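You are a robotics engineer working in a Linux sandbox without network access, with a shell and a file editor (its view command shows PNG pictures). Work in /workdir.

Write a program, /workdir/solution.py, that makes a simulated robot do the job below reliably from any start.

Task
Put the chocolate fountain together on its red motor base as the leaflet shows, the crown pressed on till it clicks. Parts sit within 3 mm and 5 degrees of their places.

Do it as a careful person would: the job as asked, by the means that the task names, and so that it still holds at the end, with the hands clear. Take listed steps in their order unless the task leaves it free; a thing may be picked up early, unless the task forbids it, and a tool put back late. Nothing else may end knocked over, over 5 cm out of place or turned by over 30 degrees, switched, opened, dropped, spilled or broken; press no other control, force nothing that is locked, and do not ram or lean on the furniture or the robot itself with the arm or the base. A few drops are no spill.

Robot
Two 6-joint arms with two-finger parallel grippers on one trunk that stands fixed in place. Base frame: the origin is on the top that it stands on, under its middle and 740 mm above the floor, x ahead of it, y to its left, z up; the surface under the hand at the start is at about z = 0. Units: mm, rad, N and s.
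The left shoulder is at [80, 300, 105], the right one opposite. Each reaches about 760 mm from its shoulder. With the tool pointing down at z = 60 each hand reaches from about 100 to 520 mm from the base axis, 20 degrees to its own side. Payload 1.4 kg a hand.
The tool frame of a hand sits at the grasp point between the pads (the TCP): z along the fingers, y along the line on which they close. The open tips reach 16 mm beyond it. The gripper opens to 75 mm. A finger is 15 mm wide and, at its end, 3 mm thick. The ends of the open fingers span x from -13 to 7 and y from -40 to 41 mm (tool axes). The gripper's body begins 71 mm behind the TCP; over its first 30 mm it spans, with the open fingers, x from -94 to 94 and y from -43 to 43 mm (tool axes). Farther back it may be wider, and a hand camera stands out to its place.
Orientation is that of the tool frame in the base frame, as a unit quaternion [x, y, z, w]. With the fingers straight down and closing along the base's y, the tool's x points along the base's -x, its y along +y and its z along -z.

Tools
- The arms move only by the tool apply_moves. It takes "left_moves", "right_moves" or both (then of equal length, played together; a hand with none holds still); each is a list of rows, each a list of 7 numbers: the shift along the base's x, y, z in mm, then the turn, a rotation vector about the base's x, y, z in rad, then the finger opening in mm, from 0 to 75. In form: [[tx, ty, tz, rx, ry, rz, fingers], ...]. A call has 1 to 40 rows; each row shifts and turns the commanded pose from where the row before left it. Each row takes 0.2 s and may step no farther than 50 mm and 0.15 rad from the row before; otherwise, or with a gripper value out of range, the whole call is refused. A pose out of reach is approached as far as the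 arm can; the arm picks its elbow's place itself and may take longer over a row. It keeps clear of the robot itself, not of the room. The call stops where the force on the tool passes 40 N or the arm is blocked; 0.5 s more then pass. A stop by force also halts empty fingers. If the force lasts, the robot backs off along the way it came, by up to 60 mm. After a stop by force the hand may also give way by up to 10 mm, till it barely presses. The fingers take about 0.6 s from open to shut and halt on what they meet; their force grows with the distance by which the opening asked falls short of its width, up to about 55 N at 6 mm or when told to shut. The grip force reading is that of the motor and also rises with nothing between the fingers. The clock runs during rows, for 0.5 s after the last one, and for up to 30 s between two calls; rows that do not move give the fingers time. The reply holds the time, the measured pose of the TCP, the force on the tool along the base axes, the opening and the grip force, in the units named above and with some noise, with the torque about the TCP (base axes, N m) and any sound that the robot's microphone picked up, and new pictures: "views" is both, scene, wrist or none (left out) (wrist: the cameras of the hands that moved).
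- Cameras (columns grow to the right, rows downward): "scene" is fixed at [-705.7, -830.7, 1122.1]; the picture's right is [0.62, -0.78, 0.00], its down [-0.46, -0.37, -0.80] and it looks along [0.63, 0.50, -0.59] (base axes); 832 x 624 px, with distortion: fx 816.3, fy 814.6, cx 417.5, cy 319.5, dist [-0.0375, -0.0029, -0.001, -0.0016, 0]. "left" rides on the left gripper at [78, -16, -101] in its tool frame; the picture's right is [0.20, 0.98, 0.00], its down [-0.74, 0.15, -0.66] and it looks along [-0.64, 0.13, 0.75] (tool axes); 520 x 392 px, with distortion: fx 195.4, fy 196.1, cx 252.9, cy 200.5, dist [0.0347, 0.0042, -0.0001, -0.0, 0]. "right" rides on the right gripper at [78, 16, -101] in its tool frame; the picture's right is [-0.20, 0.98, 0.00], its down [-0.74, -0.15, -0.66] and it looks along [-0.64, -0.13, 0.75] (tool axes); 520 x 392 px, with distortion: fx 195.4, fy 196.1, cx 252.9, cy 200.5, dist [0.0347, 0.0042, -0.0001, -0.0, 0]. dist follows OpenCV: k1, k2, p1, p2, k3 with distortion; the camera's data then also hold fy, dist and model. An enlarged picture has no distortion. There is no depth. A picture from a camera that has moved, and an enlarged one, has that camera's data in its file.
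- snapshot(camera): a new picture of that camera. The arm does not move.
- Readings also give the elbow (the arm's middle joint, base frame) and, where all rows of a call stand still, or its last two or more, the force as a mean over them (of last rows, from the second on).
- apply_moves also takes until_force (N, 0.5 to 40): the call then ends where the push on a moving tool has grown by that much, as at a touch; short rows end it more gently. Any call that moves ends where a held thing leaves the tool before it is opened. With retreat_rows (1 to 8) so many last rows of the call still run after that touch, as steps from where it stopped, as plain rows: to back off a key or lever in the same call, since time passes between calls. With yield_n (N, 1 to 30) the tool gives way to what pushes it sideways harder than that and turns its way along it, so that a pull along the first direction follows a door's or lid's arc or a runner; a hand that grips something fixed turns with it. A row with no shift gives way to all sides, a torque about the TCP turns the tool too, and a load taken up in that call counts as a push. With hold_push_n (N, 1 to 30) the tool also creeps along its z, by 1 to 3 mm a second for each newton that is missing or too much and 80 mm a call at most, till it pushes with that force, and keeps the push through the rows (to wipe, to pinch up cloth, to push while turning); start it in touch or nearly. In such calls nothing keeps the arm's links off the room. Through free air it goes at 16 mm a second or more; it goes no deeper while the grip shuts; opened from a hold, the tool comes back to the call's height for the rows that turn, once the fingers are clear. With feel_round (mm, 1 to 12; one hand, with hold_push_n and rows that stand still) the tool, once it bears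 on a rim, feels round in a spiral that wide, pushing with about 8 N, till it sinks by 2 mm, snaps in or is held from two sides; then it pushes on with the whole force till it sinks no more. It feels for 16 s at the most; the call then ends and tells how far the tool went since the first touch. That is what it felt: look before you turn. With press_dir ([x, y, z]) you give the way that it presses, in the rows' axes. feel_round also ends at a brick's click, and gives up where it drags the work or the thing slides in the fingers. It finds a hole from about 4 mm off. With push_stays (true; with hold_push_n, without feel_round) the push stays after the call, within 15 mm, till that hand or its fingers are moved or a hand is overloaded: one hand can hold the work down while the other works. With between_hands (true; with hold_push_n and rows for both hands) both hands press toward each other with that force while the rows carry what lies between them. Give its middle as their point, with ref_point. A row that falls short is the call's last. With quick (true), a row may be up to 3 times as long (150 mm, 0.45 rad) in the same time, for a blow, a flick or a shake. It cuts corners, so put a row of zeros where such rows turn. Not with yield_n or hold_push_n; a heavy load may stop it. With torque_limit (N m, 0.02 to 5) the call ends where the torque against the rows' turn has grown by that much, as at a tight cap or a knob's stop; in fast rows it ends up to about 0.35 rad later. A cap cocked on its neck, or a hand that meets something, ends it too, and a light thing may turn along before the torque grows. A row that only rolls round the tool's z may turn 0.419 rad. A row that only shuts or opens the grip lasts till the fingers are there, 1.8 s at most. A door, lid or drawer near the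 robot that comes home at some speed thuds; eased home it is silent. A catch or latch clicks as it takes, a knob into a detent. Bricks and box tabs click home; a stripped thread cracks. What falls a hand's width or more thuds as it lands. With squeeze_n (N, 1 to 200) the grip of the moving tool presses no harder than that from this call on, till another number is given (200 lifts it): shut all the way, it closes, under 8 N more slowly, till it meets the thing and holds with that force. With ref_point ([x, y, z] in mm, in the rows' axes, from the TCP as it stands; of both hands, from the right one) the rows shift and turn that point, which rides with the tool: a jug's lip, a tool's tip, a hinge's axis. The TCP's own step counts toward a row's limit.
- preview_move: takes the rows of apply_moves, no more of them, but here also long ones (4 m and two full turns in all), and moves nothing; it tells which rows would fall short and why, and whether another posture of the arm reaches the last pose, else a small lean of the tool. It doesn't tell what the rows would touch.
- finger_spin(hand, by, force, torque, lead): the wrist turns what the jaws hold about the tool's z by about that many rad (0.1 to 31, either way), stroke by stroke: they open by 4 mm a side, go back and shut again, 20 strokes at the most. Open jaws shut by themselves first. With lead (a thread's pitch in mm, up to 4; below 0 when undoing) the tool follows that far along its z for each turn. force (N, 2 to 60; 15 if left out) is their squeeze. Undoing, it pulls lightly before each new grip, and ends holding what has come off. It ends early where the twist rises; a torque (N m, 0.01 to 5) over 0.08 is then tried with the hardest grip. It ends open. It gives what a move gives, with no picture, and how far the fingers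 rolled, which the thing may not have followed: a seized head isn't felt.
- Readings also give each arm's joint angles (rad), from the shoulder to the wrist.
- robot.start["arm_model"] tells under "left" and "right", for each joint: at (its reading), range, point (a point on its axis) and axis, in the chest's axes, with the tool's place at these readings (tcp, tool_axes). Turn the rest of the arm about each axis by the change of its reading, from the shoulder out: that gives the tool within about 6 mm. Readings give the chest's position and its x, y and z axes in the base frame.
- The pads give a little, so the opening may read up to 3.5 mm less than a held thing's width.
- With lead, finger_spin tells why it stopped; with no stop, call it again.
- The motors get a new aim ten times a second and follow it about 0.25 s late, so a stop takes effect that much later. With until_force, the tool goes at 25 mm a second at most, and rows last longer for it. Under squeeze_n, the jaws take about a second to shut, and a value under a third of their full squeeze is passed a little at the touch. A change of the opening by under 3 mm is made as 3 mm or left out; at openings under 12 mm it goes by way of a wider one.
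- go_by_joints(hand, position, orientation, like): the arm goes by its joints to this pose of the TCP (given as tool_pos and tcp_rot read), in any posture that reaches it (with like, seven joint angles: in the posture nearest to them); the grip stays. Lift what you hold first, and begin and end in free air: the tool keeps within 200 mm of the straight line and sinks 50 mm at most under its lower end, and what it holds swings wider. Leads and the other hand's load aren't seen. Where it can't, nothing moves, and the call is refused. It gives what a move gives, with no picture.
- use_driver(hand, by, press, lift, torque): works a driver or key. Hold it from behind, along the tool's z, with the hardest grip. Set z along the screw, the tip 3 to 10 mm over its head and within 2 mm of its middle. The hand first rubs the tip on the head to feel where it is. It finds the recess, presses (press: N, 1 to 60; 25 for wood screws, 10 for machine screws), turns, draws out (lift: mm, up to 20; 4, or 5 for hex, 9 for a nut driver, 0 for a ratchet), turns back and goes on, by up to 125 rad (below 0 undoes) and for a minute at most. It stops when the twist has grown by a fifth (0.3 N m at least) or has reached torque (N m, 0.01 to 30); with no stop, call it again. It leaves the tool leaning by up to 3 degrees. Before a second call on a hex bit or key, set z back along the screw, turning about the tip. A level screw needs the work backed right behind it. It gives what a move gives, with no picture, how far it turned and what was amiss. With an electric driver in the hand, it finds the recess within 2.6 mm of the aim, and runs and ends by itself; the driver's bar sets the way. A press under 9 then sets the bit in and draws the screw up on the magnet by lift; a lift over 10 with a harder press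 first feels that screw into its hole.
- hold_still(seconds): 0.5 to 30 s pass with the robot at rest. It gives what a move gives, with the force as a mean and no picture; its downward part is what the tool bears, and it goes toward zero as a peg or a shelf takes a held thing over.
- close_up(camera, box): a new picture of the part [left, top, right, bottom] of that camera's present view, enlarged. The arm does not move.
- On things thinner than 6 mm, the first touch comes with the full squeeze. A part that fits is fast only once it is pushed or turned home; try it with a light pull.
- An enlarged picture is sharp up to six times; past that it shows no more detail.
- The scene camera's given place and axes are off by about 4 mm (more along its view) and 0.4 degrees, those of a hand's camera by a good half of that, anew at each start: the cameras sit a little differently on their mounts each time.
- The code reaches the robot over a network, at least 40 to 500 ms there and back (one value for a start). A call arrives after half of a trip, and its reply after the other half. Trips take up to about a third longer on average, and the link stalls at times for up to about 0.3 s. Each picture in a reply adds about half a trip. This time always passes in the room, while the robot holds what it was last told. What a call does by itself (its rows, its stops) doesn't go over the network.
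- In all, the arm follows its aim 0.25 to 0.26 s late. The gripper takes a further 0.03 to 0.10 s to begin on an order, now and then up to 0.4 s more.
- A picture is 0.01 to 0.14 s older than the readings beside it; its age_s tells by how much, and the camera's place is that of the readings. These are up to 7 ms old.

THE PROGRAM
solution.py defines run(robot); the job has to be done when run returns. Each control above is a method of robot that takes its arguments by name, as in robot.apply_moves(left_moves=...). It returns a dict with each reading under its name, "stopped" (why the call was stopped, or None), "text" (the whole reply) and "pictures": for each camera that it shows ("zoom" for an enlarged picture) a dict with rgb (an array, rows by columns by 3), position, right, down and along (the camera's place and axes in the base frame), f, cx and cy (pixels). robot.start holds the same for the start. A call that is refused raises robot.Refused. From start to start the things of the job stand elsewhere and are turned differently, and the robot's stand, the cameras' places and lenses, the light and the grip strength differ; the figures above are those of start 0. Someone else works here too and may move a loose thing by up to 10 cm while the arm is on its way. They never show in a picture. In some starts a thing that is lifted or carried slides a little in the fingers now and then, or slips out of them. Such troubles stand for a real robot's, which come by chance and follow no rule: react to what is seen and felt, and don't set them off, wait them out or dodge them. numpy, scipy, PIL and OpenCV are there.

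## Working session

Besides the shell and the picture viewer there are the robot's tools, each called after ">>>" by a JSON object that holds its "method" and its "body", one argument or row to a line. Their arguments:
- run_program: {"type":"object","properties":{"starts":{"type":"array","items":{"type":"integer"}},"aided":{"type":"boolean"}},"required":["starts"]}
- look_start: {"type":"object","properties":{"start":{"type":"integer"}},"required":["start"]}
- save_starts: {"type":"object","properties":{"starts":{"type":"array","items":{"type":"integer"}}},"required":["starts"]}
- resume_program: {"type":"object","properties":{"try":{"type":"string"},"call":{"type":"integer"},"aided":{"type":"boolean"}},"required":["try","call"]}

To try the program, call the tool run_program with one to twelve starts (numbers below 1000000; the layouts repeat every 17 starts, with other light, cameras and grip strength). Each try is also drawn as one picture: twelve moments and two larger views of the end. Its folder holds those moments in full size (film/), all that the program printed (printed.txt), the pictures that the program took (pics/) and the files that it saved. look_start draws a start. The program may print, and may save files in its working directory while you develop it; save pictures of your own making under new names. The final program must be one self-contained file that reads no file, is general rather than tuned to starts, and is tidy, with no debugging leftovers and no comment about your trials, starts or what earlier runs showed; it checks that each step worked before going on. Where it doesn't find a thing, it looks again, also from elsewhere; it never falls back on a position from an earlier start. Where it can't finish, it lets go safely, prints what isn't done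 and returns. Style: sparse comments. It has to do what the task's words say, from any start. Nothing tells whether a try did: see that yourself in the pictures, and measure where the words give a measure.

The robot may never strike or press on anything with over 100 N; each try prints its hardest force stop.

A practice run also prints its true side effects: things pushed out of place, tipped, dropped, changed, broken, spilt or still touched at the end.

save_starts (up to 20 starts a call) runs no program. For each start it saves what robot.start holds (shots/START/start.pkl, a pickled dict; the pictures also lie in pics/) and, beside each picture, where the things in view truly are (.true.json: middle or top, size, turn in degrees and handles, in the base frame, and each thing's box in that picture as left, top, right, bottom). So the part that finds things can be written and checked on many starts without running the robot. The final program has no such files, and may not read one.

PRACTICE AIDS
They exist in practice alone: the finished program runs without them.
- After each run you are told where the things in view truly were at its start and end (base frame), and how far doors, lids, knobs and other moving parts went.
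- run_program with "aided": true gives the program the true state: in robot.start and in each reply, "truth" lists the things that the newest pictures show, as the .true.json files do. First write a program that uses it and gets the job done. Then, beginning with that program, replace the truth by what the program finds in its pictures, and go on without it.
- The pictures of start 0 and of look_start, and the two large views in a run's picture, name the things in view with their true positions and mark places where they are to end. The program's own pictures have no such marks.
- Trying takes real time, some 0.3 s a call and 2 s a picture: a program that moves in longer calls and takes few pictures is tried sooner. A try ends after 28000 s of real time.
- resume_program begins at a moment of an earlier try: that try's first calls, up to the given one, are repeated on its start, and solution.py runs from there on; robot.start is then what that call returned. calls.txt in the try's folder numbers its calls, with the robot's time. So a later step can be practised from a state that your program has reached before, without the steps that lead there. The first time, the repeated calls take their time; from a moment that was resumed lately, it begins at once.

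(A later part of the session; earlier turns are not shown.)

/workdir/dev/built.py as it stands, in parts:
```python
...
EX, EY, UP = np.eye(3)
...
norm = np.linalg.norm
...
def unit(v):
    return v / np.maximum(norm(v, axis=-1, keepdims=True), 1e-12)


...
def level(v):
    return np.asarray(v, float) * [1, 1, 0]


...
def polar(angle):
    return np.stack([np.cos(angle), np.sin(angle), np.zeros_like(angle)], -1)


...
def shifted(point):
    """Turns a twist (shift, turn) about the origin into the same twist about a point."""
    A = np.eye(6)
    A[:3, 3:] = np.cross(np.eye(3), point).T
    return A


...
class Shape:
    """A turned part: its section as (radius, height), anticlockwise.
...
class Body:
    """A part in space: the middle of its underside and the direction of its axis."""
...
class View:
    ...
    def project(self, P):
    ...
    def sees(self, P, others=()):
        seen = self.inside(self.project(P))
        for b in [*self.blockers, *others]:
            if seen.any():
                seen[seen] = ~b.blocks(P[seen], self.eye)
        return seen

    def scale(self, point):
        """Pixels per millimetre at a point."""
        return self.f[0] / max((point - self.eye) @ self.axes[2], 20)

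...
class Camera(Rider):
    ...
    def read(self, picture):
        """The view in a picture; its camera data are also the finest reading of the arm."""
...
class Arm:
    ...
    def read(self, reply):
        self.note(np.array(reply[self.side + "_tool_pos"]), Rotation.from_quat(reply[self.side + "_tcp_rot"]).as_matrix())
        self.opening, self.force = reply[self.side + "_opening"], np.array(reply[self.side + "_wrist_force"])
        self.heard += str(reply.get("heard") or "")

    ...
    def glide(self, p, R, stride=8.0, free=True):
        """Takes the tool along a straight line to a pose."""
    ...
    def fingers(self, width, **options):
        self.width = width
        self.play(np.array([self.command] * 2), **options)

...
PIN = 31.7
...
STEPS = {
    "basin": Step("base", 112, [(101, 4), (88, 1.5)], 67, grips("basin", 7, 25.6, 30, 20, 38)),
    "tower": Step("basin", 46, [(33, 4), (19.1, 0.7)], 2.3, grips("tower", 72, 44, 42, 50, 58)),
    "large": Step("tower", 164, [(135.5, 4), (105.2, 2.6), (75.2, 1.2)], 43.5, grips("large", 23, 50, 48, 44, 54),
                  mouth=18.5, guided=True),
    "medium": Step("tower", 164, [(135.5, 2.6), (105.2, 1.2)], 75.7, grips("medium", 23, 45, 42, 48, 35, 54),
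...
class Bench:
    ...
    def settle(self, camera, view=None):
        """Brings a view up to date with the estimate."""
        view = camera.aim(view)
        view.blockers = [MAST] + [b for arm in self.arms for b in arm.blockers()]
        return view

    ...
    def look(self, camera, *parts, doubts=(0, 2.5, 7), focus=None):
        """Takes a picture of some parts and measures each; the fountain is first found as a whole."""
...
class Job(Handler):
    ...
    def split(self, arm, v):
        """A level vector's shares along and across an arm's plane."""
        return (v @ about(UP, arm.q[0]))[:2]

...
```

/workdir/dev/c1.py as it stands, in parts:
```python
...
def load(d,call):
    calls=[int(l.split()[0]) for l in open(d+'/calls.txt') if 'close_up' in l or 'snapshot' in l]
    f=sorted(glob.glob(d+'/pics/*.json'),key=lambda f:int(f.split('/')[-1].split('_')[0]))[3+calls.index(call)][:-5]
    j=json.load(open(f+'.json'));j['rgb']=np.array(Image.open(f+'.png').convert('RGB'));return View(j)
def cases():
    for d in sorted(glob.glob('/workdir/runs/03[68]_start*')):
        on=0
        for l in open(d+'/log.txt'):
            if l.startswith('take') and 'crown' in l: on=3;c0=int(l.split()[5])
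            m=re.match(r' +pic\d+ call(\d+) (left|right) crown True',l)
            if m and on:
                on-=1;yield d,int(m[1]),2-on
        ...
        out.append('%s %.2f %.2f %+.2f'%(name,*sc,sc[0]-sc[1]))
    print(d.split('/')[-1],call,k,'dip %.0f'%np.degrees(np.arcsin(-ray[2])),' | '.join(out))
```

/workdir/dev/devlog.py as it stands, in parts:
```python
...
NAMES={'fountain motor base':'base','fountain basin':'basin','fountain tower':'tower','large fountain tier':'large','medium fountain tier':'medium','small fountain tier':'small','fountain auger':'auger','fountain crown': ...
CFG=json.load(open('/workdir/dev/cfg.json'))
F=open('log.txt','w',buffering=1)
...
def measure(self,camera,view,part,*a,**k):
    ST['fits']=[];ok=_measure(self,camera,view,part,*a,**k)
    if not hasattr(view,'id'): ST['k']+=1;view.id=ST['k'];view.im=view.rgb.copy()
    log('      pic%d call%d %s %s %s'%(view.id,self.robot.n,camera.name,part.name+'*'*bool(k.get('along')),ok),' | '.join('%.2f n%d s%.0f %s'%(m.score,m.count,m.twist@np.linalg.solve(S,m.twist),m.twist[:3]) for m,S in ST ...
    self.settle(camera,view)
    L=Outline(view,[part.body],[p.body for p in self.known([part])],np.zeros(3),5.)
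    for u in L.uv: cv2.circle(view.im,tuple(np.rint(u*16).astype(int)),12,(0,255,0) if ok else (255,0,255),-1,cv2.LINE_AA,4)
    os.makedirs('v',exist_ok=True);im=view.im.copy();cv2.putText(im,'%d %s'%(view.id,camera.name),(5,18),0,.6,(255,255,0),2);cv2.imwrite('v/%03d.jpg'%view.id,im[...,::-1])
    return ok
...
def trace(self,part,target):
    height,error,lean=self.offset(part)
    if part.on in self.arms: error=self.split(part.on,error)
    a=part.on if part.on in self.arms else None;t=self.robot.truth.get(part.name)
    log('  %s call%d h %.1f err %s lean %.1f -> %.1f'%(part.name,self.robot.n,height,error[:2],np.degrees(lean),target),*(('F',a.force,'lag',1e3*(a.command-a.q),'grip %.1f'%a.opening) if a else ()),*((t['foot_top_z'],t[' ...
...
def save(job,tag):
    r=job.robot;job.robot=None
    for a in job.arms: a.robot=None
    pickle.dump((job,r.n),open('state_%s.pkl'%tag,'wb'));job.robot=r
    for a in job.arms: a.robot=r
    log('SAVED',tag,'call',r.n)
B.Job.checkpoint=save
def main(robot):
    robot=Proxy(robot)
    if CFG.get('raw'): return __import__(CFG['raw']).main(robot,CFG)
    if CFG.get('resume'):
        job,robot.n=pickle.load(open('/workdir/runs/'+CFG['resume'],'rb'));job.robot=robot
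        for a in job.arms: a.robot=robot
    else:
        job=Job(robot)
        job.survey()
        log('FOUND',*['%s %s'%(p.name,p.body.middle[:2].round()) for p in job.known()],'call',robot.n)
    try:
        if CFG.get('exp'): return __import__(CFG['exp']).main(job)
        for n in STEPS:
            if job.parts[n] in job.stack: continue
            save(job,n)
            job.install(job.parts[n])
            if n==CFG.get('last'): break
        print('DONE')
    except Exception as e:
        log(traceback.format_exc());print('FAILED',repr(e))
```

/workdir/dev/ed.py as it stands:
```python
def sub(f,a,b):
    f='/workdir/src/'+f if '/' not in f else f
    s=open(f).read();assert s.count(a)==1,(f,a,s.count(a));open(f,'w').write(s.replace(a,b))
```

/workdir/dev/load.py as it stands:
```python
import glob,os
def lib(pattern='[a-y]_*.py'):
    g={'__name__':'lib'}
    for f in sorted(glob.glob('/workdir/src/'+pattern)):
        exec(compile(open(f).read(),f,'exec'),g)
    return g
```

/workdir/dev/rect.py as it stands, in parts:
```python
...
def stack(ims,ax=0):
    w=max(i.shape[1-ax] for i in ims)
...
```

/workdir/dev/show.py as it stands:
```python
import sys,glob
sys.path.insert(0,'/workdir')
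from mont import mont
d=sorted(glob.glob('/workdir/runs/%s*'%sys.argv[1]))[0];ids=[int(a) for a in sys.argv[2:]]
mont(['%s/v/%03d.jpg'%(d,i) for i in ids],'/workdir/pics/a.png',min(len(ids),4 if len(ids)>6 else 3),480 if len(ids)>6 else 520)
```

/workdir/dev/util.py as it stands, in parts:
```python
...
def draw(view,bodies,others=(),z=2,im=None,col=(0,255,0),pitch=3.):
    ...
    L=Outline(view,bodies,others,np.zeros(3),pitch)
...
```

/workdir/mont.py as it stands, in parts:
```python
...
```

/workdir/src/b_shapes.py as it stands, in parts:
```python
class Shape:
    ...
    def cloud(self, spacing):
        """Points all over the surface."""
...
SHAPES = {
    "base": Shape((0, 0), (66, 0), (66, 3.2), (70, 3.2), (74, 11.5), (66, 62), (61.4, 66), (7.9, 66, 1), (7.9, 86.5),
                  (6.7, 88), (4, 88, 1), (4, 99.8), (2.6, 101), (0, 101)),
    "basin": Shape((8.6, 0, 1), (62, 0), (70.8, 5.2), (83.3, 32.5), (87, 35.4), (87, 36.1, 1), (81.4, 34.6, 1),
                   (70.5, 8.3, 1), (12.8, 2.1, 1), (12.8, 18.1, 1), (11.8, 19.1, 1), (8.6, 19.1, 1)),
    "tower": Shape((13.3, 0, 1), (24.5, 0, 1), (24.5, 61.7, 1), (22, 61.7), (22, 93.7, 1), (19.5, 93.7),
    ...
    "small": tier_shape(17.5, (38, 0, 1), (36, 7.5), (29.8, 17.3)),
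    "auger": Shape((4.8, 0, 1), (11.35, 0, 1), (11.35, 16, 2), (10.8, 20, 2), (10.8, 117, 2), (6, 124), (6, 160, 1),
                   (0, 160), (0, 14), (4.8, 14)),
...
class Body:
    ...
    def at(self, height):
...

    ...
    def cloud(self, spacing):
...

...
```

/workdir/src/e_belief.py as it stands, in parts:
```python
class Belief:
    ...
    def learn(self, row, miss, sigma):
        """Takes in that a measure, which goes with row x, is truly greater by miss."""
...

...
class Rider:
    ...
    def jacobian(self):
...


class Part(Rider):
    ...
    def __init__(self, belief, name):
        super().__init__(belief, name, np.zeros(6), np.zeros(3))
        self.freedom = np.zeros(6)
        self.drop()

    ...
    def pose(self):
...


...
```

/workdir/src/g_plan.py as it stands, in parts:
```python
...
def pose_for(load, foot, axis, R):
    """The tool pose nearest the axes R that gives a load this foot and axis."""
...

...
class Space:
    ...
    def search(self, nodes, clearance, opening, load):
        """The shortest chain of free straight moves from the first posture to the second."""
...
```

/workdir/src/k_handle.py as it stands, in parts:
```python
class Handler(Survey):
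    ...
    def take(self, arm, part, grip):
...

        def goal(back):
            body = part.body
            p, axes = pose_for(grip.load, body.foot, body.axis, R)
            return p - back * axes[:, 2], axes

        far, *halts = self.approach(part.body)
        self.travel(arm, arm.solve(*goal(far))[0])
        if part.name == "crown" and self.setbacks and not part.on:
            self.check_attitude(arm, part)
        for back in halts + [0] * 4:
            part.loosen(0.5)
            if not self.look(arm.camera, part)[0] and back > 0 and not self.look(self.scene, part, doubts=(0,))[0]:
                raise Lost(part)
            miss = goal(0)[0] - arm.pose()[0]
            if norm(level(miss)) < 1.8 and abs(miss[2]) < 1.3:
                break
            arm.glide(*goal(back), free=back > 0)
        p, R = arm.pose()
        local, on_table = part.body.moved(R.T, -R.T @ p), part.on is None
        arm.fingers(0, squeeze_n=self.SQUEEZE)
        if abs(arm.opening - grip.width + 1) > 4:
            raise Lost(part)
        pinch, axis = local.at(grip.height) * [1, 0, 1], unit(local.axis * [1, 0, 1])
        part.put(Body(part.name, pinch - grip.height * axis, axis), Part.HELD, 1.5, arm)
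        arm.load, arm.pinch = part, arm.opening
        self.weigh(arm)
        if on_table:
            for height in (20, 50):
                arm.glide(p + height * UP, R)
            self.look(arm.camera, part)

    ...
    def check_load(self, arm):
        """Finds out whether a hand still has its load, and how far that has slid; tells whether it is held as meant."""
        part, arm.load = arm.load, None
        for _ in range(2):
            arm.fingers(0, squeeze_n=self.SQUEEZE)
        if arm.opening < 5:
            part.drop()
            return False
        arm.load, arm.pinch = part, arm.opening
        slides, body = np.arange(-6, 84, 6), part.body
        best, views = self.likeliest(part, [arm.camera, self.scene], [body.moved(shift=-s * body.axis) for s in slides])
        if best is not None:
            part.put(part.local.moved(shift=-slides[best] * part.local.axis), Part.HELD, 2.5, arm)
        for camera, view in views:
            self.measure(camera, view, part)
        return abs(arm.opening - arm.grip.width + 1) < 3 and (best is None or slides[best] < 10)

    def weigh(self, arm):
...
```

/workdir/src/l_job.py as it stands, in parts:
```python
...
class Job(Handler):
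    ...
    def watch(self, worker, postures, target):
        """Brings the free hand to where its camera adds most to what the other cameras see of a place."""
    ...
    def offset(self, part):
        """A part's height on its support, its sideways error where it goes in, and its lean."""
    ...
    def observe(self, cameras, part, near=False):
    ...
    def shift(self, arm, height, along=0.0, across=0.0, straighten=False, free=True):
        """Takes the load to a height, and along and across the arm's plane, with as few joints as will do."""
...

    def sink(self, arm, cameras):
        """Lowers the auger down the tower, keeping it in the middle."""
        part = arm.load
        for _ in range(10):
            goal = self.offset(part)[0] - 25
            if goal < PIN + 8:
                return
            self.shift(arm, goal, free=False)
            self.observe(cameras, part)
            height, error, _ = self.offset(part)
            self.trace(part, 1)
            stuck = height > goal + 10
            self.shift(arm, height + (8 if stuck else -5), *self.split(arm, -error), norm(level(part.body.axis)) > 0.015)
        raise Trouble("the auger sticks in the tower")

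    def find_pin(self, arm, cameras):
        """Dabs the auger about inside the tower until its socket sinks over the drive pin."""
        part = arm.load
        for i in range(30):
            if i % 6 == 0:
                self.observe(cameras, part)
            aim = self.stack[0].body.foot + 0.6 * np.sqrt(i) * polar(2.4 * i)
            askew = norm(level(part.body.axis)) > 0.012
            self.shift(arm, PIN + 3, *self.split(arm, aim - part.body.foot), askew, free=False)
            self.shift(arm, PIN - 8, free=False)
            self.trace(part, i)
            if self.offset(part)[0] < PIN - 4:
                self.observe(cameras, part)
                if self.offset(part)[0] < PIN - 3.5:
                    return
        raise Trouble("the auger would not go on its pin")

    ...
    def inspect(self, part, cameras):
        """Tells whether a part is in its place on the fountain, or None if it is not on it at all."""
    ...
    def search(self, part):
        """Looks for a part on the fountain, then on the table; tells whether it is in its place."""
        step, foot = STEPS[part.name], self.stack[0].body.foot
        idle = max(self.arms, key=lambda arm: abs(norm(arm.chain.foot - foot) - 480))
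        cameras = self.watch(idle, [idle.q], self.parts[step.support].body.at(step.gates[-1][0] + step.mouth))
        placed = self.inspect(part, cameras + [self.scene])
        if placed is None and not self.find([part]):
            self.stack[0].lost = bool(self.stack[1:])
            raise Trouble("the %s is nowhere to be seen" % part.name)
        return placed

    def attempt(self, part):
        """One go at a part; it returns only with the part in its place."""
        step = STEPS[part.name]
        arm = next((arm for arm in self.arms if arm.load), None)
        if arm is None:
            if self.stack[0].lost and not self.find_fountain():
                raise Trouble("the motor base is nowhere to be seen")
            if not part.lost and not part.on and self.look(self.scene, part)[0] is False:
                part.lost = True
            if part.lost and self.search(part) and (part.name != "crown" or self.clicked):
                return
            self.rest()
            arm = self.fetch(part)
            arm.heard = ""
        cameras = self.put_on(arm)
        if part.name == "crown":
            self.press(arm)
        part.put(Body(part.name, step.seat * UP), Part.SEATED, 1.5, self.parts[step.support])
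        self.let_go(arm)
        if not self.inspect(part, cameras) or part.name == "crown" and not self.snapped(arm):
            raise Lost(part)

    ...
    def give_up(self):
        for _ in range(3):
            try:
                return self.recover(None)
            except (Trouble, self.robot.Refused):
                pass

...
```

View /workdir/pics/a.png

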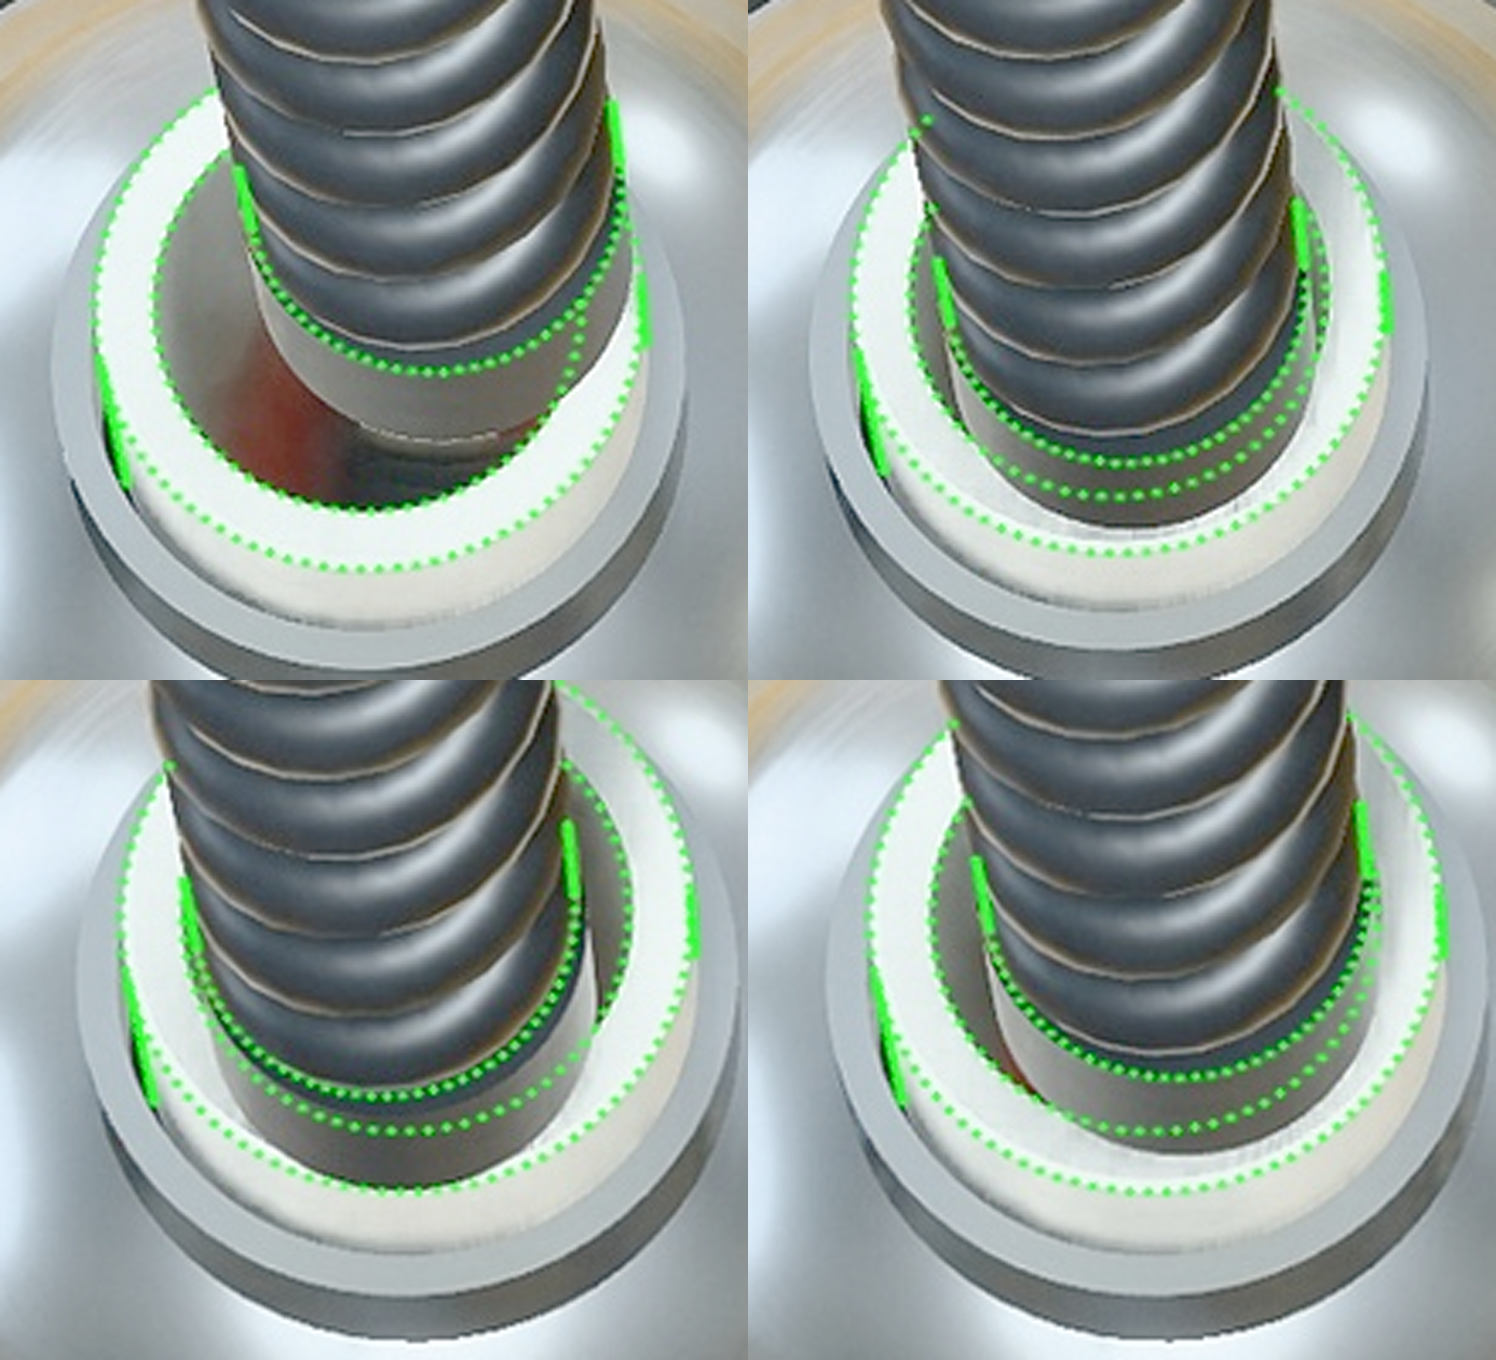

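```bash
cd /workdir/dev; cat util.py; cat > c3.py <<'E'
from util import *
from c1 import load
import pickle,re
def shape(h,r=11.35): return Shape((4.8,0,1),(r,0,1),(r,h,1),(10.8,h,2),(10.8,117,2),(6,124),(6,160,1),(0,160),(0,14),(4.8,14))
d='/workdir/runs/041_start11'
for call in (382,385,388,391,424):
    v=load(d,call)
    t=fit(v,[Body('tower',[228,235,69])],[6,6,6,.002,.002,.002],[Body('small',[228,235,175]),Body('auger',[228,235,226])]).bodies[0]
    out=[]
    for h in (14,15,16,17,18,19,20,22):
        SHAPES['auger']=shape(h)
        m=max((fit(v,[Body('auger',t.at(157))],[3,3,3,.03,.03,.03]) for _ in range(2)),key=lambda m:m.score)
        out.append('%d:%.2f'%(h,m.score))
    print(call,v.axes[2].round(2),*out)
E
python c3.py
```

```text
import sys,pickle,json,time
sys.path.insert(0,'/workdir');sys.path.insert(0,'/workdir/dev')
from load import lib
from mont import mont
G=lib()
globals().update({k:v for k,v in G.items() if k[:2]!='__'})
from PIL import Image
np.set_printoptions(precision=2,suppress=True,linewidth=170)
NAMES={'fountain motor base':'base','fountain basin':'basin','fountain tower':'tower','large fountain tier':'large','medium fountain tier':'medium','small fountain tier':'small','fountain auger':'auger','fountain crown':'crown'}
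def truth_bodies(T):
    out={}
    for t in T:
        if t['name'] in NAMES:
            n=NAMES[t['name']];c=np.array(t['centre'])
            if n=='auger' and t['tilt']>80:
                y=rad(t['yaw']);a=np.array([np.sin(y),-np.cos(y),0]);out[n]=Body(n,c-80*a,a)
            else: out[n]=Body(n,[c[0],c[1],t['foot_top_z'][0]])
    return out
def pose(r,s): return np.array(r[s+'_tool_pos']),Rotation.from_quat(r[s+'_tcp_rot']).as_matrix()
def draw(view,bodies,others=(),z=2,im=None,col=(0,255,0),pitch=3.):
    if im is None: im=cv2.resize(view.rgb,None,fx=z,fy=z,interpolation=cv2.INTER_CUBIC)
    L=Outline(view,bodies,others,np.zeros(3),pitch)
    for u in L.uv: cv2.circle(im,tuple(np.rint(((u+.5)*z-.5)*16).astype(int)),14,col,-1,cv2.LINE_AA,4)
    return im
382 [ 0.28 -0.05 -0.96] 14:0.45 15:0.50 16:0.54 17:0.54 18:0.52 19:0.54 20:0.50 22:0.54
385 [ 0.28 -0.05 -0.96] 14:0.47 15:0.56 16:0.59 17:0.55 18:0.52 19:0.52 20:0.50 22:0.55
388 [ 0.28 -0.05 -0.96] 14:0.47 15:0.51 16:0.57 17:0.53 18:0.53 19:0.53 20:0.52 22:0.53
391 [ 0.28 -0.05 -0.96] 14:0.49 15:0.52 16:0.58 17:0.53 18:0.52 19:0.52 20:0.51 22:0.55
424 [ 0.28 -0.05 -0.96] 14:0.45 15:0.51 16:0.56 17:0.52 18:0.48 19:0.49 20:0.49 22:0.52
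```

```bash
cd /workdir/dev; cat > c4.py <<'E'
from util import *
from c1 import load
import pickle,re,glob
old=SHAPES['auger']
new=Shape((4.8,0,1),(11.35,0,1),(11.35,16,1),(10.8,16,2),(10.8,117,2),(6,124),(6,160,1),(0,160),(0,14),(4.8,14))
ims=[]
for d in sorted(glob.glob('/workdir/runs/041_start*'))+sorted(glob.glob('/workdir/runs/03[68]_start*')):
    L=open(d+'/log.txt').read()
    m=re.search(r'base \[ *(-?\d+)\. +(-?\d+)\.\]',L)
    if not m or 'install auger' not in L: continue
    xy=[float(m[1]),float(m[2])];L=L[L.index('install auger'):]
    if 'put_on' not in L: continue
    L=L[L.index('put_on'):];L=L[:L.index('-> -154')] if '-> -154' in L else ''
    last={}
    for m in re.finditer(r'pic(\d+) call(\d+) (\w+) auger True (\S+) n(\d+)',L):
        if int(m[5])>60: last[m[3]]=int(m[1]),int(m[2]),m[4]
    for cam,(pic,call,sc) in last.items():
        try: v=load(d,call)
        except Exception as e: print(d,e);continue
        s=8 if cam=='scene' else 25
        SHAPES['auger']=old
        grp=[Body('tower',xy+[69]),Body('small',xy+[175])]
        t=max((fit(v,grp,[s,s,s,.03,.03,.003]) for _ in range(3)),key=lambda m:m.score)
        out=[];uv=[]
        for sh in (old,new):
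            SHAPES['auger']=sh
            m=max((fit(v,[Body('auger',t.bodies[0].at(157),t.bodies[0].axis)],[3,3,4,.03,.03,.03],pivot=t.bodies[0].at(157)) for _ in range(3)),key=lambda m:m.score)
            out.append('%.2f n%d'%(m.score,m.count));uv.append(v.project(m.bodies[0].foot))
        k=v.scale(m.bodies[0].foot)
        ray=unit(m.bodies[0].foot-v.eye)
        print(d[-11:],cam,call,'dip %.0f'%np.degrees(np.arcsin(-ray[2])),'tower %.2f'%t.score,sc,*out,'diff',(uv[1]-uv[0])/k,flush=True)
        im=draw(v,m.bodies,z=1,pitch=7.);c=np.rint(uv[1]).astype(int);r=int(28*k)
        crop=cv2.getRectSubPix(im,(2*r,2*r),(float(c[0]),float(c[1]-8*k)))
        crop=cv2.resize((255*(crop/255.)**.7).astype(np.uint8),(220,220),interpolation=cv2.INTER_AREA);cv2.putText(crop,'%s %s'%(d.split('start')[1],cam),(3,14),0,.5,(255,255,0),1);ims.append(crop)
ims+=[ims[0]*0]*(-len(ims)%7)
Image.fromarray(np.vstack([np.hstack(ims[i:i+7]) for i in range(0,len(ims),7)])).save('/workdir/pics/a.png')
E
time python c4.py
```

```text
041_start11 scene 391 dip 75 tower 0.59 0.74 0.52 n319 0.51 n398 diff [-0.01 -0.02]
041_start12 scene 454 dip 48 tower 0.54 0.76 0.74 n102 0.81 n168 diff [-0.08  0.03]
041_start15 scene 385 dip 47 tower 0.54 0.76 0.74 n110 0.81 n182 diff [ 0.01 -0.05]
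041_start15 right 383 dip 13 tower 0.60 0.80 0.80 n96 0.81 n158 diff [ 2.4  -0.74]
/041_start9 scene 377 dip 44 tower 0.53 0.77 0.74 n114 0.83 n188 diff [-0.05 -0.03]
/041_start9 right 375 dip 21 tower 0.54 0.60 0.58 n72 0.63 n120 diff [-2.42  2.99]
/036_start0 right 401 dip 10 tower 0.67 0.38 0.51 n136 0.50 n156 diff [-0.17 -0.16]
/036_start1 right 417 dip 9 tower 0.57 0.59 0.59 n116 0.58 n132 diff [0.51 3.02]
036_start10 scene 457 dip 70 tower 0.56 0.78 0.00 n0 0.00 n0 diff [0. 0.]
036_start10 right 472 dip -31 tower 0.00 0.82 0.00 n0 0.00 n0 diff [0. 0.]
/036_start2 right 406 dip 8 tower 0.61 0.54 0.59 n140 0.56 n160 diff [ 0.06 -0.03]
/036_start3 right 406 dip 13 tower 0.72 0.52 0.51 n142 0.54 n160 diff [-0.17 -0.41]
/036_start3 scene 415 dip 70 tower 0.67 0.82 0.66 n185 0.70 n231 diff [-0.03 -0.06]
/036_start7 right 332 dip -1 tower 0.38 0.52 0.37 n145 0.40 n169 diff [ -2.2  -16.27]
038_start11 scene 448 dip 75 tower 0.64 0.74 0.52 n175 0.57 n217 diff [0.53 4.39]
038_start13 right 402 dip 11 tower 0.69 0.51 0.59 n64 0.54 n82 diff [ 0.05 -0.05]
038_start15 right 456 dip 12 tower 0.62 0.50 0.54 n144 0.51 n164 diff [-0.03  0.  ]
/038_start4 right 385 dip 10 tower 0.69 0.58 0.58 n142 0.55 n162 diff [ 1.96 11.52]
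/038_start6 right 423 dip 10 tower 0.66 0.50 0.50 n142 0.48 n162 diff [-0.63 -3.25]
/038_start8 right 408 dip 6 tower 0.68 0.56 0.60 n136 0.56 n158 diff [-0.23 -1.34]
/038_start9 right 392 dip 9 tower 0.57 0.45 0.50 n140 0.47 n158 diff [-0.04  0.12]
real	0m19.810s
user	0m35.996s
sys	0m0.136s
```

View /workdir/pics/a.png

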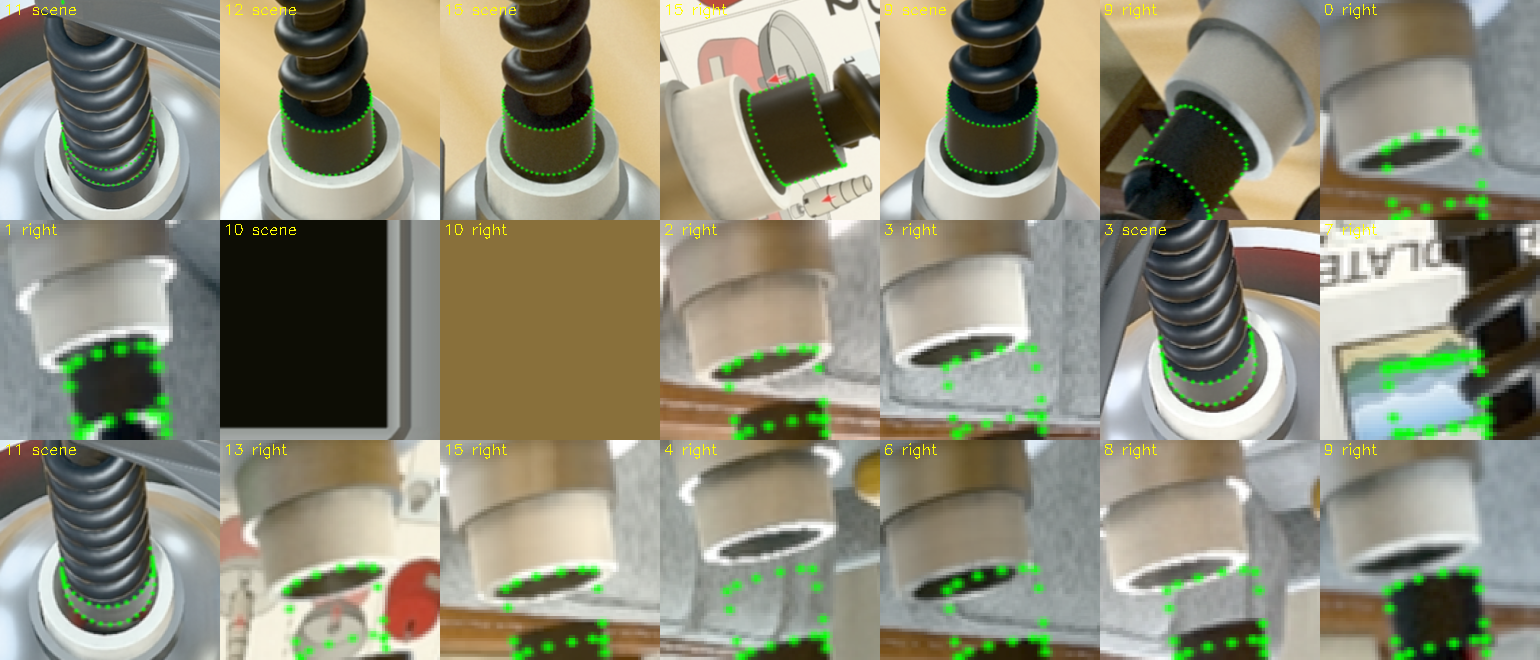

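```bash
cd /workdir; sed -n '/^install crown/,/^put_on/p' runs/041_start9/log.txt | cut -c1-170 | grep -v " None" | head -70; sed -n '/^install large/,/^take/p' runs/041_start9/log.txt | cut -c1-170 | head -20; grep -h "^search" -B2 runs/03[68]_start*/log.txt runs/041*/log.txt | grep "scene.*False" | cut -c1-150
```

```text
install crown call 426 t935
      pic254 call427 scene crown False 0.09 n133 s1 [-0.4 -0.2  0.5] | 0.09 n146 s0 [-0.1 -0.3  0. ] | 0.19 n83 s8 [-18.9   4.    0.1]
search crown call 427 t937
      pic255 call430 right base* True 0.70 n765 s2 [ 0.5 -0.8 -0.6]
NOTE crown [-0.1, -0.1, -0.1] call 433
find  call 433 t950
      pic257 call436 scene basin* True 0.77 n742 s1 [-0.7 -0.5  1.4]
      pic257 call436 scene basin True 0.82 n326 s1 [-0.4 -0.3  0.5]
      pic257 call436 scene base True 0.83 n62 s0 [ 0.3  0.4 -0.6]
      pic257 call436 scene large True 0.82 n115 s1 [ 0.3  0.5 -0.2]
      pic257 call436 scene medium True 0.77 n53 s0 [ 0.4  0.6 -0.6]
      pic257 call436 scene small True 0.69 n101 s1 [ 0.5  0.6 -0.5]
      pic257 call436 scene tower True 0.76 n47 s0 [-0.2 -0.2  0.4]
      pic258 call438 left basin* True 0.77 n691 s3 [-0.7 -0.   1.5]
      pic258 call438 left basin True 0.78 n218 s1 [-0.7  0.2  0.6]
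      pic258 call438 left large True 0.86 n133 s1 [-0.5  0.2  0.7]
      pic258 call438 left medium True 0.81 n74 s1 [-0.6  0.1  0.4]
      pic258 call438 left small True 0.84 n153 s2 [-0.3  0.4 -0. ]
      pic258 call438 left tower True 0.63 n65 s1 [-0.   0.1  0. ]
      pic258 call438 left auger True 0.70 n33 s1 [ 2.4 -0.5 -1.7]
      pic259 call439 scene basin* True 0.77 n665 s0 [-0.3 -0.3  0.6]
      pic259 call439 scene basin True 0.78 n276 s1 [-0.1 -0.   0. ]
      pic259 call439 scene base True 0.81 n62 s0 [ 0.3  0.4 -0.6]
      pic259 call439 scene large True 0.86 n115 s0 [-0.2 -0.3  0.5]
      pic259 call439 scene medium True 0.82 n52 s0 [ 0.2  0.2 -0.3]
      pic259 call439 scene small True 0.72 n91 s0 [0. 0. 0.]
      pic259 call439 scene tower True 0.67 n36 s0 [-0.  -0.   0.1]
      pic260 call441 left basin* True 0.72 n627 s2 [0.3 0.1 0.2]
      pic260 call441 left basin True 0.85 n183 s0 [ 0.1  0.1 -0.1]
      pic260 call441 left medium True 0.75 n72 s3 [-0.3 -0.2  0.4]
      pic260 call441 left large True 0.80 n103 s1 [ 0.  -0.1  0.2]
      pic260 call441 left small True 0.68 n163 s1 [-0.2 -0.   0.1]
      pic260 call441 left tower True 0.60 n67 s0 [ 0. -0. -0.]
      pic260 call441 left auger True 0.65 n35 s2 [ 1.3 -1.4 -1.7]
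      pic260 call441 left crown True 0.57 n39 s0 [ 1.3 -4.5  0. ]
take right crown 90 call 442 t981
      pic261 call444 right crown False 0.16 n689 s2 [ 1.4 -3.6 -1.3] | 0.16 n701 s3 [ 2.8  5.8 -0.5] | 0.20 n688 s9 [-15.5  -9.3  -0.7]
      pic262 call445 scene crown False 0.13 n771 s2 [ 3.3 -5.5 -0.4]
NOTE TROUBLE the crown is not where it should be call 445
recover  call 445 t989
search crown call 449 t994
      pic263 call451 right base* True 0.66 n1174 s0 [-0.8 -0.1  0.5]
NOTE crown [-0.1, -0.1, -0.1] call 454
find  call 454 t1006
      pic265 call456 scene basin* True 0.78 n740 s0 [-0.6 -0.7  1.2]
      pic265 call456 scene basin True 0.82 n326 s1 [-0.3 -0.4  0.6]
      pic265 call456 scene base True 0.83 n62 s0 [ 0.2  0.3 -0.4]
      pic265 call456 scene large True 0.84 n115 s0 [-0.1 -0.   0.3]
      pic265 call456 scene medium True 0.78 n53 s0 [ 0.3  0.5 -0.5]
      pic265 call456 scene small True 0.70 n100 s0 [ 0.4  0.4 -0.4]
      pic265 call456 scene tower True 0.80 n46 s0 [-0.2 -0.1  0.3]
      pic266 call458 left basin* True 0.79 n701 s1 [-0.4 -0.5  0. ]
      pic266 call458 left basin True 0.79 n233 s0 [-0.2 -0.   0.1]
      pic266 call458 left large True 0.87 n132 s1 [-0.3  0.1  0.4]
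      pic266 call458 left medium True 0.81 n73 s0 [-0.3  0.   0.2]
      pic266 call458 left small True 0.86 n148 s1 [ 0.   0.1 -0.2]
      pic266 call458 left tower True 0.59 n63 s1 [0. 0. 0.]
      pic266 call458 left auger True 0.67 n32 s1 [ 2.1 -0.5 -1.5]
      pic267 call459 scene basin* True 0.76 n689 s0 [-0.1 -0.2  0.3]
      pic267 call459 scene basin True 0.76 n298 s1 [-0. -0.  0.]
      pic267 call459 scene base True 0.81 n62 s0 [ 0.2  0.3 -0.5]
      pic267 call459 scene large True 0.87 n111 s0 [-0.3 -0.4  0.6]
      pic267 call459 scene medium True 0.86 n47 s0 [ 0.2  0.2 -0.3]
      pic267 call459 scene small True 0.75 n95 s0 [ 0.  0. -0.]
      pic267 call459 scene tower True 0.69 n40 s0 [-0.  -0.   0.1]
      pic268 call461 left basin* True 0.75 n611 s1 [-0.6 -0.6  0.3]
      pic268 call461 left basin True 0.80 n192 s0 [ 0.  -0.1 -0. ]
      pic268 call461 left medium True 0.77 n74 s2 [-0.4 -0.1  0.3]
      pic268 call461 left large True 0.83 n119 s1 [-0.  -0.   0.2]
      pic268 call461 left small True 0.70 n153 s1 [-0.2 -0.   0.1]
install large call 127 t299
      pic79 call128 scene large False 0.26 n315 s4 [ 0.4  0.2 -1.1] | 0.27 n313 s0 [-0.3 -1.1  1.1] | 0.27 n313 s0 [-0.3 -1.1  1.2]
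search large call 128 t301
      pic80 call131 right base* True 0.69 n856 s0 [ 1.2  0.3 -0.5]
      pic80 call131 right tower True 0.64 n171 s1 [-0.5  0.5 -0.2]
      pic81 call132 scene tower True 0.71 n836 s7 [-1.8 -2.9  4.4]
NOTE large [-0.1, -0.1, -0.1, -0.1] call 134
find  call 134 t317
      pic82 call137 scene basin* True 0.74 n807 s2 [-0.9 -0.7  1.8]
      pic82 call137 scene basin True 0.83 n374 s2 [-0.6 -0.7  1.3]
      pic82 call137 scene base True 0.83 n62 s0 [ 0.5  0.7 -1. ]
      pic82 call137 scene medium True 0.53 n85 s0 [ 0.  -0.2  0.5]
      pic82 call137 scene small False 0.36 n51 s0 [-0.  -0.   0.1]
      pic82 call137 scene tower True 0.71 n208 s3 [-0.8 -0.8  1.4]
      pic82 call137 scene auger True 0.73 n42 s0 [ 4.   5.9 -7. ]
      pic83 call139 left basin* True 0.75 n784 s1 [-0.4  1.   0.6]
      pic83 call139 left basin True 0.84 n305 s1 [-0.4  0.2  0.4]
      pic83 call139 left base None 0.00 n0 s0 [0. 0. 0.]
      pic83 call139 left tower True 0.70 n253 s1 [-0.5 -0.   0.5]
      pic83 call139 left medium True 0.75 n84 s1 [-0.5  0.2 -0.7]
      pic256 call458 scene crown False 0.16 n305 s1 [-0.9 -1.6  0.2] | 0.16 n305 s0 [-1.1 -1.7  0.2] | 0.19 n308 s2 [-5.3 -6.4 -0.8]
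      pic278 call453 scene crown False 0.04 n402 s0 [ 0.2 -0.  -0.1] | 0.04 n394 s0 [-0.4 -0.6 -0. ] | 0.07 n549 s3 [ 1.7 11.8 -0.1]
      pic95 call151 scene large False 0.26 n290 s3 [ 0.5  0.4 -1.7] | 0.29 n290 s1 [-0.1 -0.9  0.3] | 0.29 n290 s0 [-0.1 -1.   0.3]
      pic557 call914 scene auger False 0.14 n114 s7 [-0.9  4.   2.9] | 0.10 n128 s5 [2.  5.1 1.5] | 0.12 n84 s3 [ 6.7 15.7 -0.2]
      pic79 call128 scene large False 0.26 n315 s4 [ 0.4  0.2 -1.1] | 0.27 n313 s0 [-0.3 -1.1  1.1] | 0.27 n313 s0 [-0.3 -1.1  1.2]
      pic254 call427 scene crown False 0.09 n133 s1 [-0.4 -0.2  0.5] | 0.09 n146 s0 [-0.1 -0.3  0. ] | 0.19 n83 s8 [-18.9   4.    0.1]
```

```bash
cd /workdir; grep FOUND runs/041_start9/log.txt; python dev/show.py 041_start9 79 254 260 261 262 257; cat runs/041_start9/printed.txt | head -20; ls runs/041_start9/film
```

```text
FOUND base [294. 131.] basin [254. 365.] tower [125.  89.] large [144. -53.] medium [ 204. -225.] small [ 353. -168.] auger [419. 323.] crown [ 377. -307.] call 21
DONE
00_0s.png
01_58s.png
02_83s.png
03_128s.png
04_191s.png
05_269s.png
06_338s.png
07_473s.png
08_676s.png
09_881s.png
10_977s.png
11_1115s.png
```

View /workdir/pics/a.png

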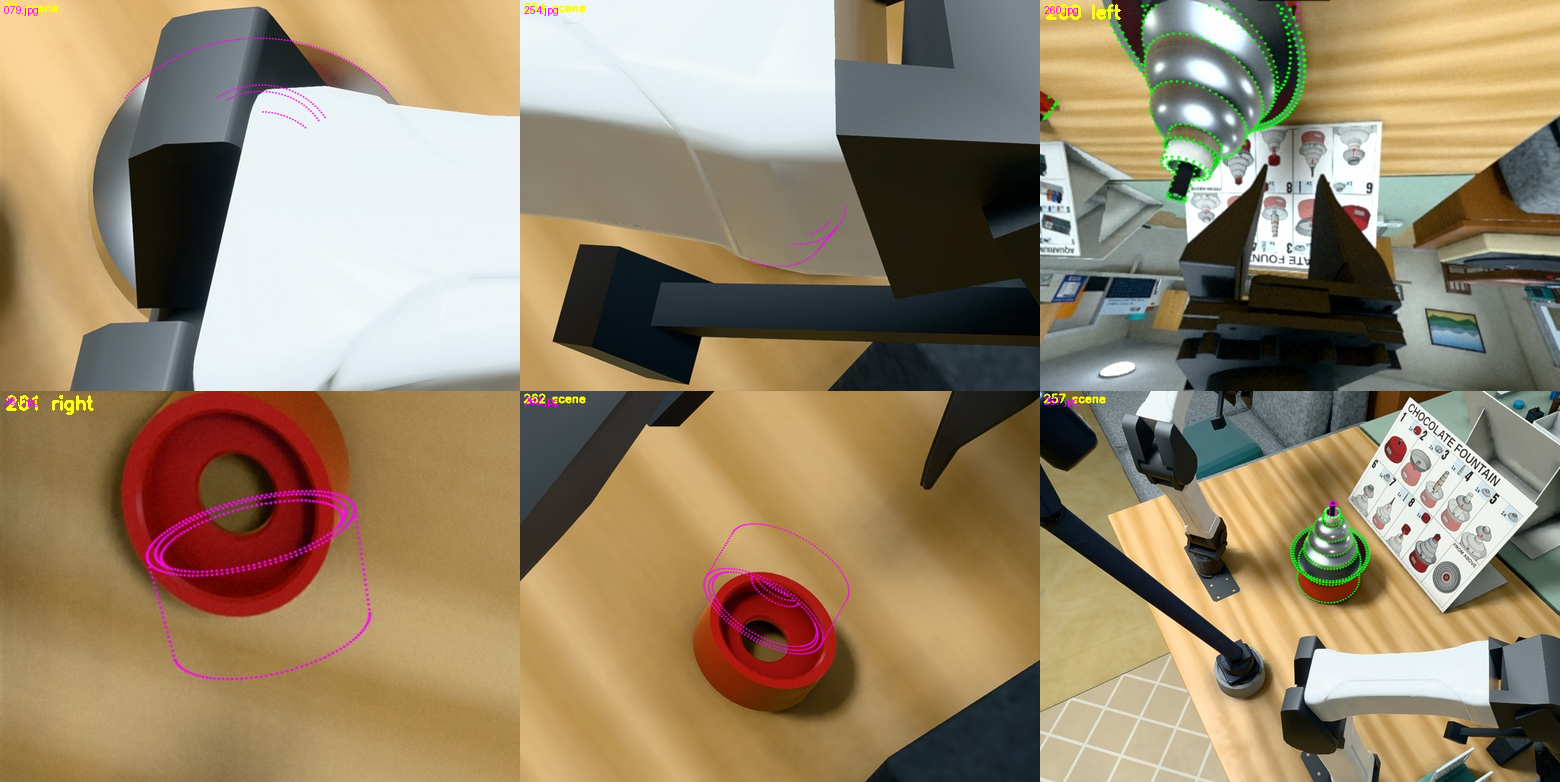

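```bash
cd /workdir/dev; cp -r ../src /tmp/src_041; cat ed.py; python - <<'E'
from ed import sub
sub('b_shapes.py','(11.35, 0, 1), (11.35, 16, 2), (10.8, 20, 2), (10.8, 117, 2)','(11.35, 0, 1), (11.35, 16, 1), (10.8, 16, 2), (10.8, 117, 2)')
sub('l_job.py','''    def sink(self, arm, cameras):''','''    def confine(self, part, height):
        """A point of the auger that is inside the tower cannot be far from the tower's axis."""
        tower = self.parts["tower"]
        for way in (EX, EY):
            point, body = part.body.at(height), tower.body
            miss = body.at((point - body.foot) @ body.axis) - point
            self.belief.learn(way @ shifted(point)[:3] @ (part.jacobian() - tower.jacobian()), way @ miss, 1.3)

    def sink(self, arm, cameras):''')
sub('l_job.py','''            self.observe(cameras, part)
            height, error, _ = self.offset(part)
            self.trace(part, 1)
''','''            self.observe(cameras, part)
            for inside in (0, SHAPES["tower"].height - self.offset(part)[0]):
                self.confine(part, inside)
            height, error, _ = self.offset(part)
            self.trace(part, 1)
''')
sub('l_job.py','''        """Dabs the auger about inside the tower until its socket sinks over the drive pin."""''','''        """Swings the auger's foot about inside the tower, dabbing, until its socket sinks over the drive pin."""''')
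sub('l_job.py','''            aim = self.stack[0].body.foot + 0.6 * np.sqrt(i) * polar(2.4 * i)
            askew = norm(level(part.body.axis)) > 0.012
            self.shift(arm, PIN + 3, *self.split(arm, aim - part.body.foot), askew, free=False)
            self.shift(arm, PIN - 8, free=False)
''','''            base, tower = self.stack[0].body, self.parts["tower"].body
            aim = base.at(base.shape.height + 3) + 0.7 * np.sqrt(i) * polar(2.4 * i)
            p, R = pose_for(part.local, aim, unit(tower.at(tower.shape.height) - aim), arm.pose()[1])
            for drop in (0, 11):
                arm.glide(p - drop * UP, R, stride=5, free=False)
''')
sub('k_handle.py','''        for _ in range(2):
            arm.fingers(0, squeeze_n=self.SQUEEZE)
''','''        for _ in range(3):
            with contextlib.suppress(Trouble):
                arm.fingers(0, squeeze_n=self.SQUEEZE)
''')
sub('k_handle.py','''        if part.name == "crown" and self.setbacks and not part.on:''','''        if part.name == "crown" and not part.on and (self.setbacks or part.body.axis[2] < 0.7):''')
sub('k_handle.py','''        arm.load, arm.pinch = part, arm.opening
        self.weigh(arm)
''','''        arm.load, arm.pinch, part.lifted = part, arm.opening, True
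        self.weigh(arm)
''')
sub('e_belief.py','''        self.freedom = np.zeros(6)
''','''        self.freedom, self.lifted = np.zeros(6), False
''')
sub('l_job.py','''        step, foot = STEPS[part.name], self.stack[0].body.foot
        idle = max(self.arms, key=lambda arm: abs(norm(arm.chain.foot - foot) - 480))
        cameras = self.watch(idle, [idle.q], self.parts[step.support].body.at(step.gates[-1][0] + step.mouth))
        placed = self.inspect(part, cameras + [self.scene])
        if placed is None''','''        step, foot, placed = STEPS[part.name], self.stack[0].body.foot, None
        if part.lifted:
            idle = max(self.arms, key=lambda arm: abs(norm(arm.chain.foot - foot) - 480))
            cameras = self.watch(idle, [idle.q], self.parts[step.support].body.at(step.gates[-1][0] + step.mouth))
            placed = self.inspect(part, cameras + [self.scene])
        if placed is None''')
sub('l_job.py','''            if not part.lost and not part.on and self.look(self.scene, part)[0] is False:
                part.lost = True
''','''            if not part.lost and not part.on and self.settle(self.scene).sees(part.body.cloud(15)).all():
                part.lost = self.look(self.scene, part)[0] is False
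''')
s=open('devlog.py').read()
s=s.replace("def main(robot):\n","if CFG.get('exec'): exec(CFG['exec'])\ndef main(robot):\n")
s=s.replace("        for a in job.arms: a.robot=robot\n    else:","        for a in job.arms: a.robot=robot\n        for p in job.parts.values(): p.lifted=getattr(p,'lifted',False)\n    else:")
open('devlog.py','w').write(s)
import json
c=json.load(open('cfg_std.json'));c.update(resume='041_start11/state_auger.pkl',last='auger',exec="SHAPES['auger']=Shape((4.8,0,1),(11.35,0,1),(11.35,16,2),(10.8,20,2),(10.8,117,2),(6,124),(6,160,1),(0,160),(0,14),(4.8,14))")
json.dump(c,open('cfg.json','w'))
E
cd ..; python dev/build.py; grep SAVED runs/041_start11/log.txt
```

```text
def sub(f,a,b):
    f='/workdir/src/'+f if '/' not in f else f
    s=open(f).read();assert s.count(a)==1,(f,a,s.count(a));open(f,'w').write(s.replace(a,b))
SAVED basin call 21
SAVED tower call 72
SAVED large call 126
SAVED medium call 192
SAVED small call 254
SAVED auger call 333
SAVED pin call 458
SAVED pin call 539
SAVED pin call 621
SAVED pin call 723
SAVED crown call 750
SAVED press call 790
```

>>> {"method": "resume_program", "body": {
  "try": "041_start11",
  "call": 333,
  "aided": true
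}}

```text
start 11: the program ran to its end; ended at 884 s after 216 calls; force stops 0; side effects: none; picture: runs/042_start11/film.png
truly, at the start (base frame, mm): fountain motor base middle [229.0, 237.0, 51.0], turned -37.0 degrees; fountain basin middle [157.0, 478.0, 19.0], turned -122.0 degrees; fountain tower middle [417.0, 96.0, 77.0], turned -101.0 degrees; large fountain tier middle [249.0, 49.0, 17.0], turned -93.0 degrees; medium fountain tier middle [436.0, -14.0, 17.0], turned 64.0 degrees; small fountain tier middle [561.0, -205.0, 17.0], turned 123.0 degrees; fountain auger middle [374.0, 497.0, 11.0], turned 20.0 degrees; fountain crown middle [407.0, 190.0, 10.0], turned -117.0 degrees; black filter foam middle [425.0, -285.0, 45.0], turned -90.0 degrees; blue filter foam middle [425.0, -375.0, 45.0], turned -90.0 degrees; filter grid middle [285.0, -311.0, 50.0], turned -90.0 degrees; filter grid middle [285.0, -266.0, 50.0], turned -90.0 degrees; filter impeller middle [285.0, -359.0, 27.0], turned -90.0 degrees; drip stand middle [285.0, -315.0, 13.0], turned -90.0 degrees; carbon cartridge middle [425.0, -460.0, 45.0], turned -90.0 degrees; chocolate fountain leaflet middle [633.0, 234.0, 133.0], turned -89.0 degrees
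truly, at the end (base frame, mm): fountain basin middle [228.0, 237.0, 85.0], turned 148.0 degrees; fountain tower middle [227.0, 237.0, 146.0], turned -76.0 degrees; large fountain tier middle [227.0, 237.0, 130.0], turned -83.0 degrees; medium fountain tier middle [228.0, 237.0, 162.0], turned 82.0 degrees; small fountain tier middle [227.0, 237.0, 192.0], turned 121.0 degrees; fountain auger middle [228.0, 237.0, 168.0], turned 84.0 degrees; fountain crown middle [407.0, 190.0, 10.0], turned -117.0 degrees; filter case middle [285.0, -540.0, 60.0], turned -90.0 degrees; filter impeller middle [285.0, -359.0, 27.0], turned -90.0 degrees; filter grid middle [285.0, -311.0, 50.0], turned -90.0 degrees; carbon cartridge middle [425.0, -460.0, 45.0], turned -90.0 degrees; blue filter foam middle [425.0, -375.0, 45.0], turned -90.0 degrees; filter grid middle [285.0, -266.0, 50.0], turned -90.0 degrees; drip stand middle [285.0, -315.0, 13.0], turned -90.0 degrees; black filter foam middle [425.0, -285.0, 45.0], turned -90.0 degrees; filter lid middle [425.0, -655.0, 28.0], turned -90.0 degrees
DONE
```

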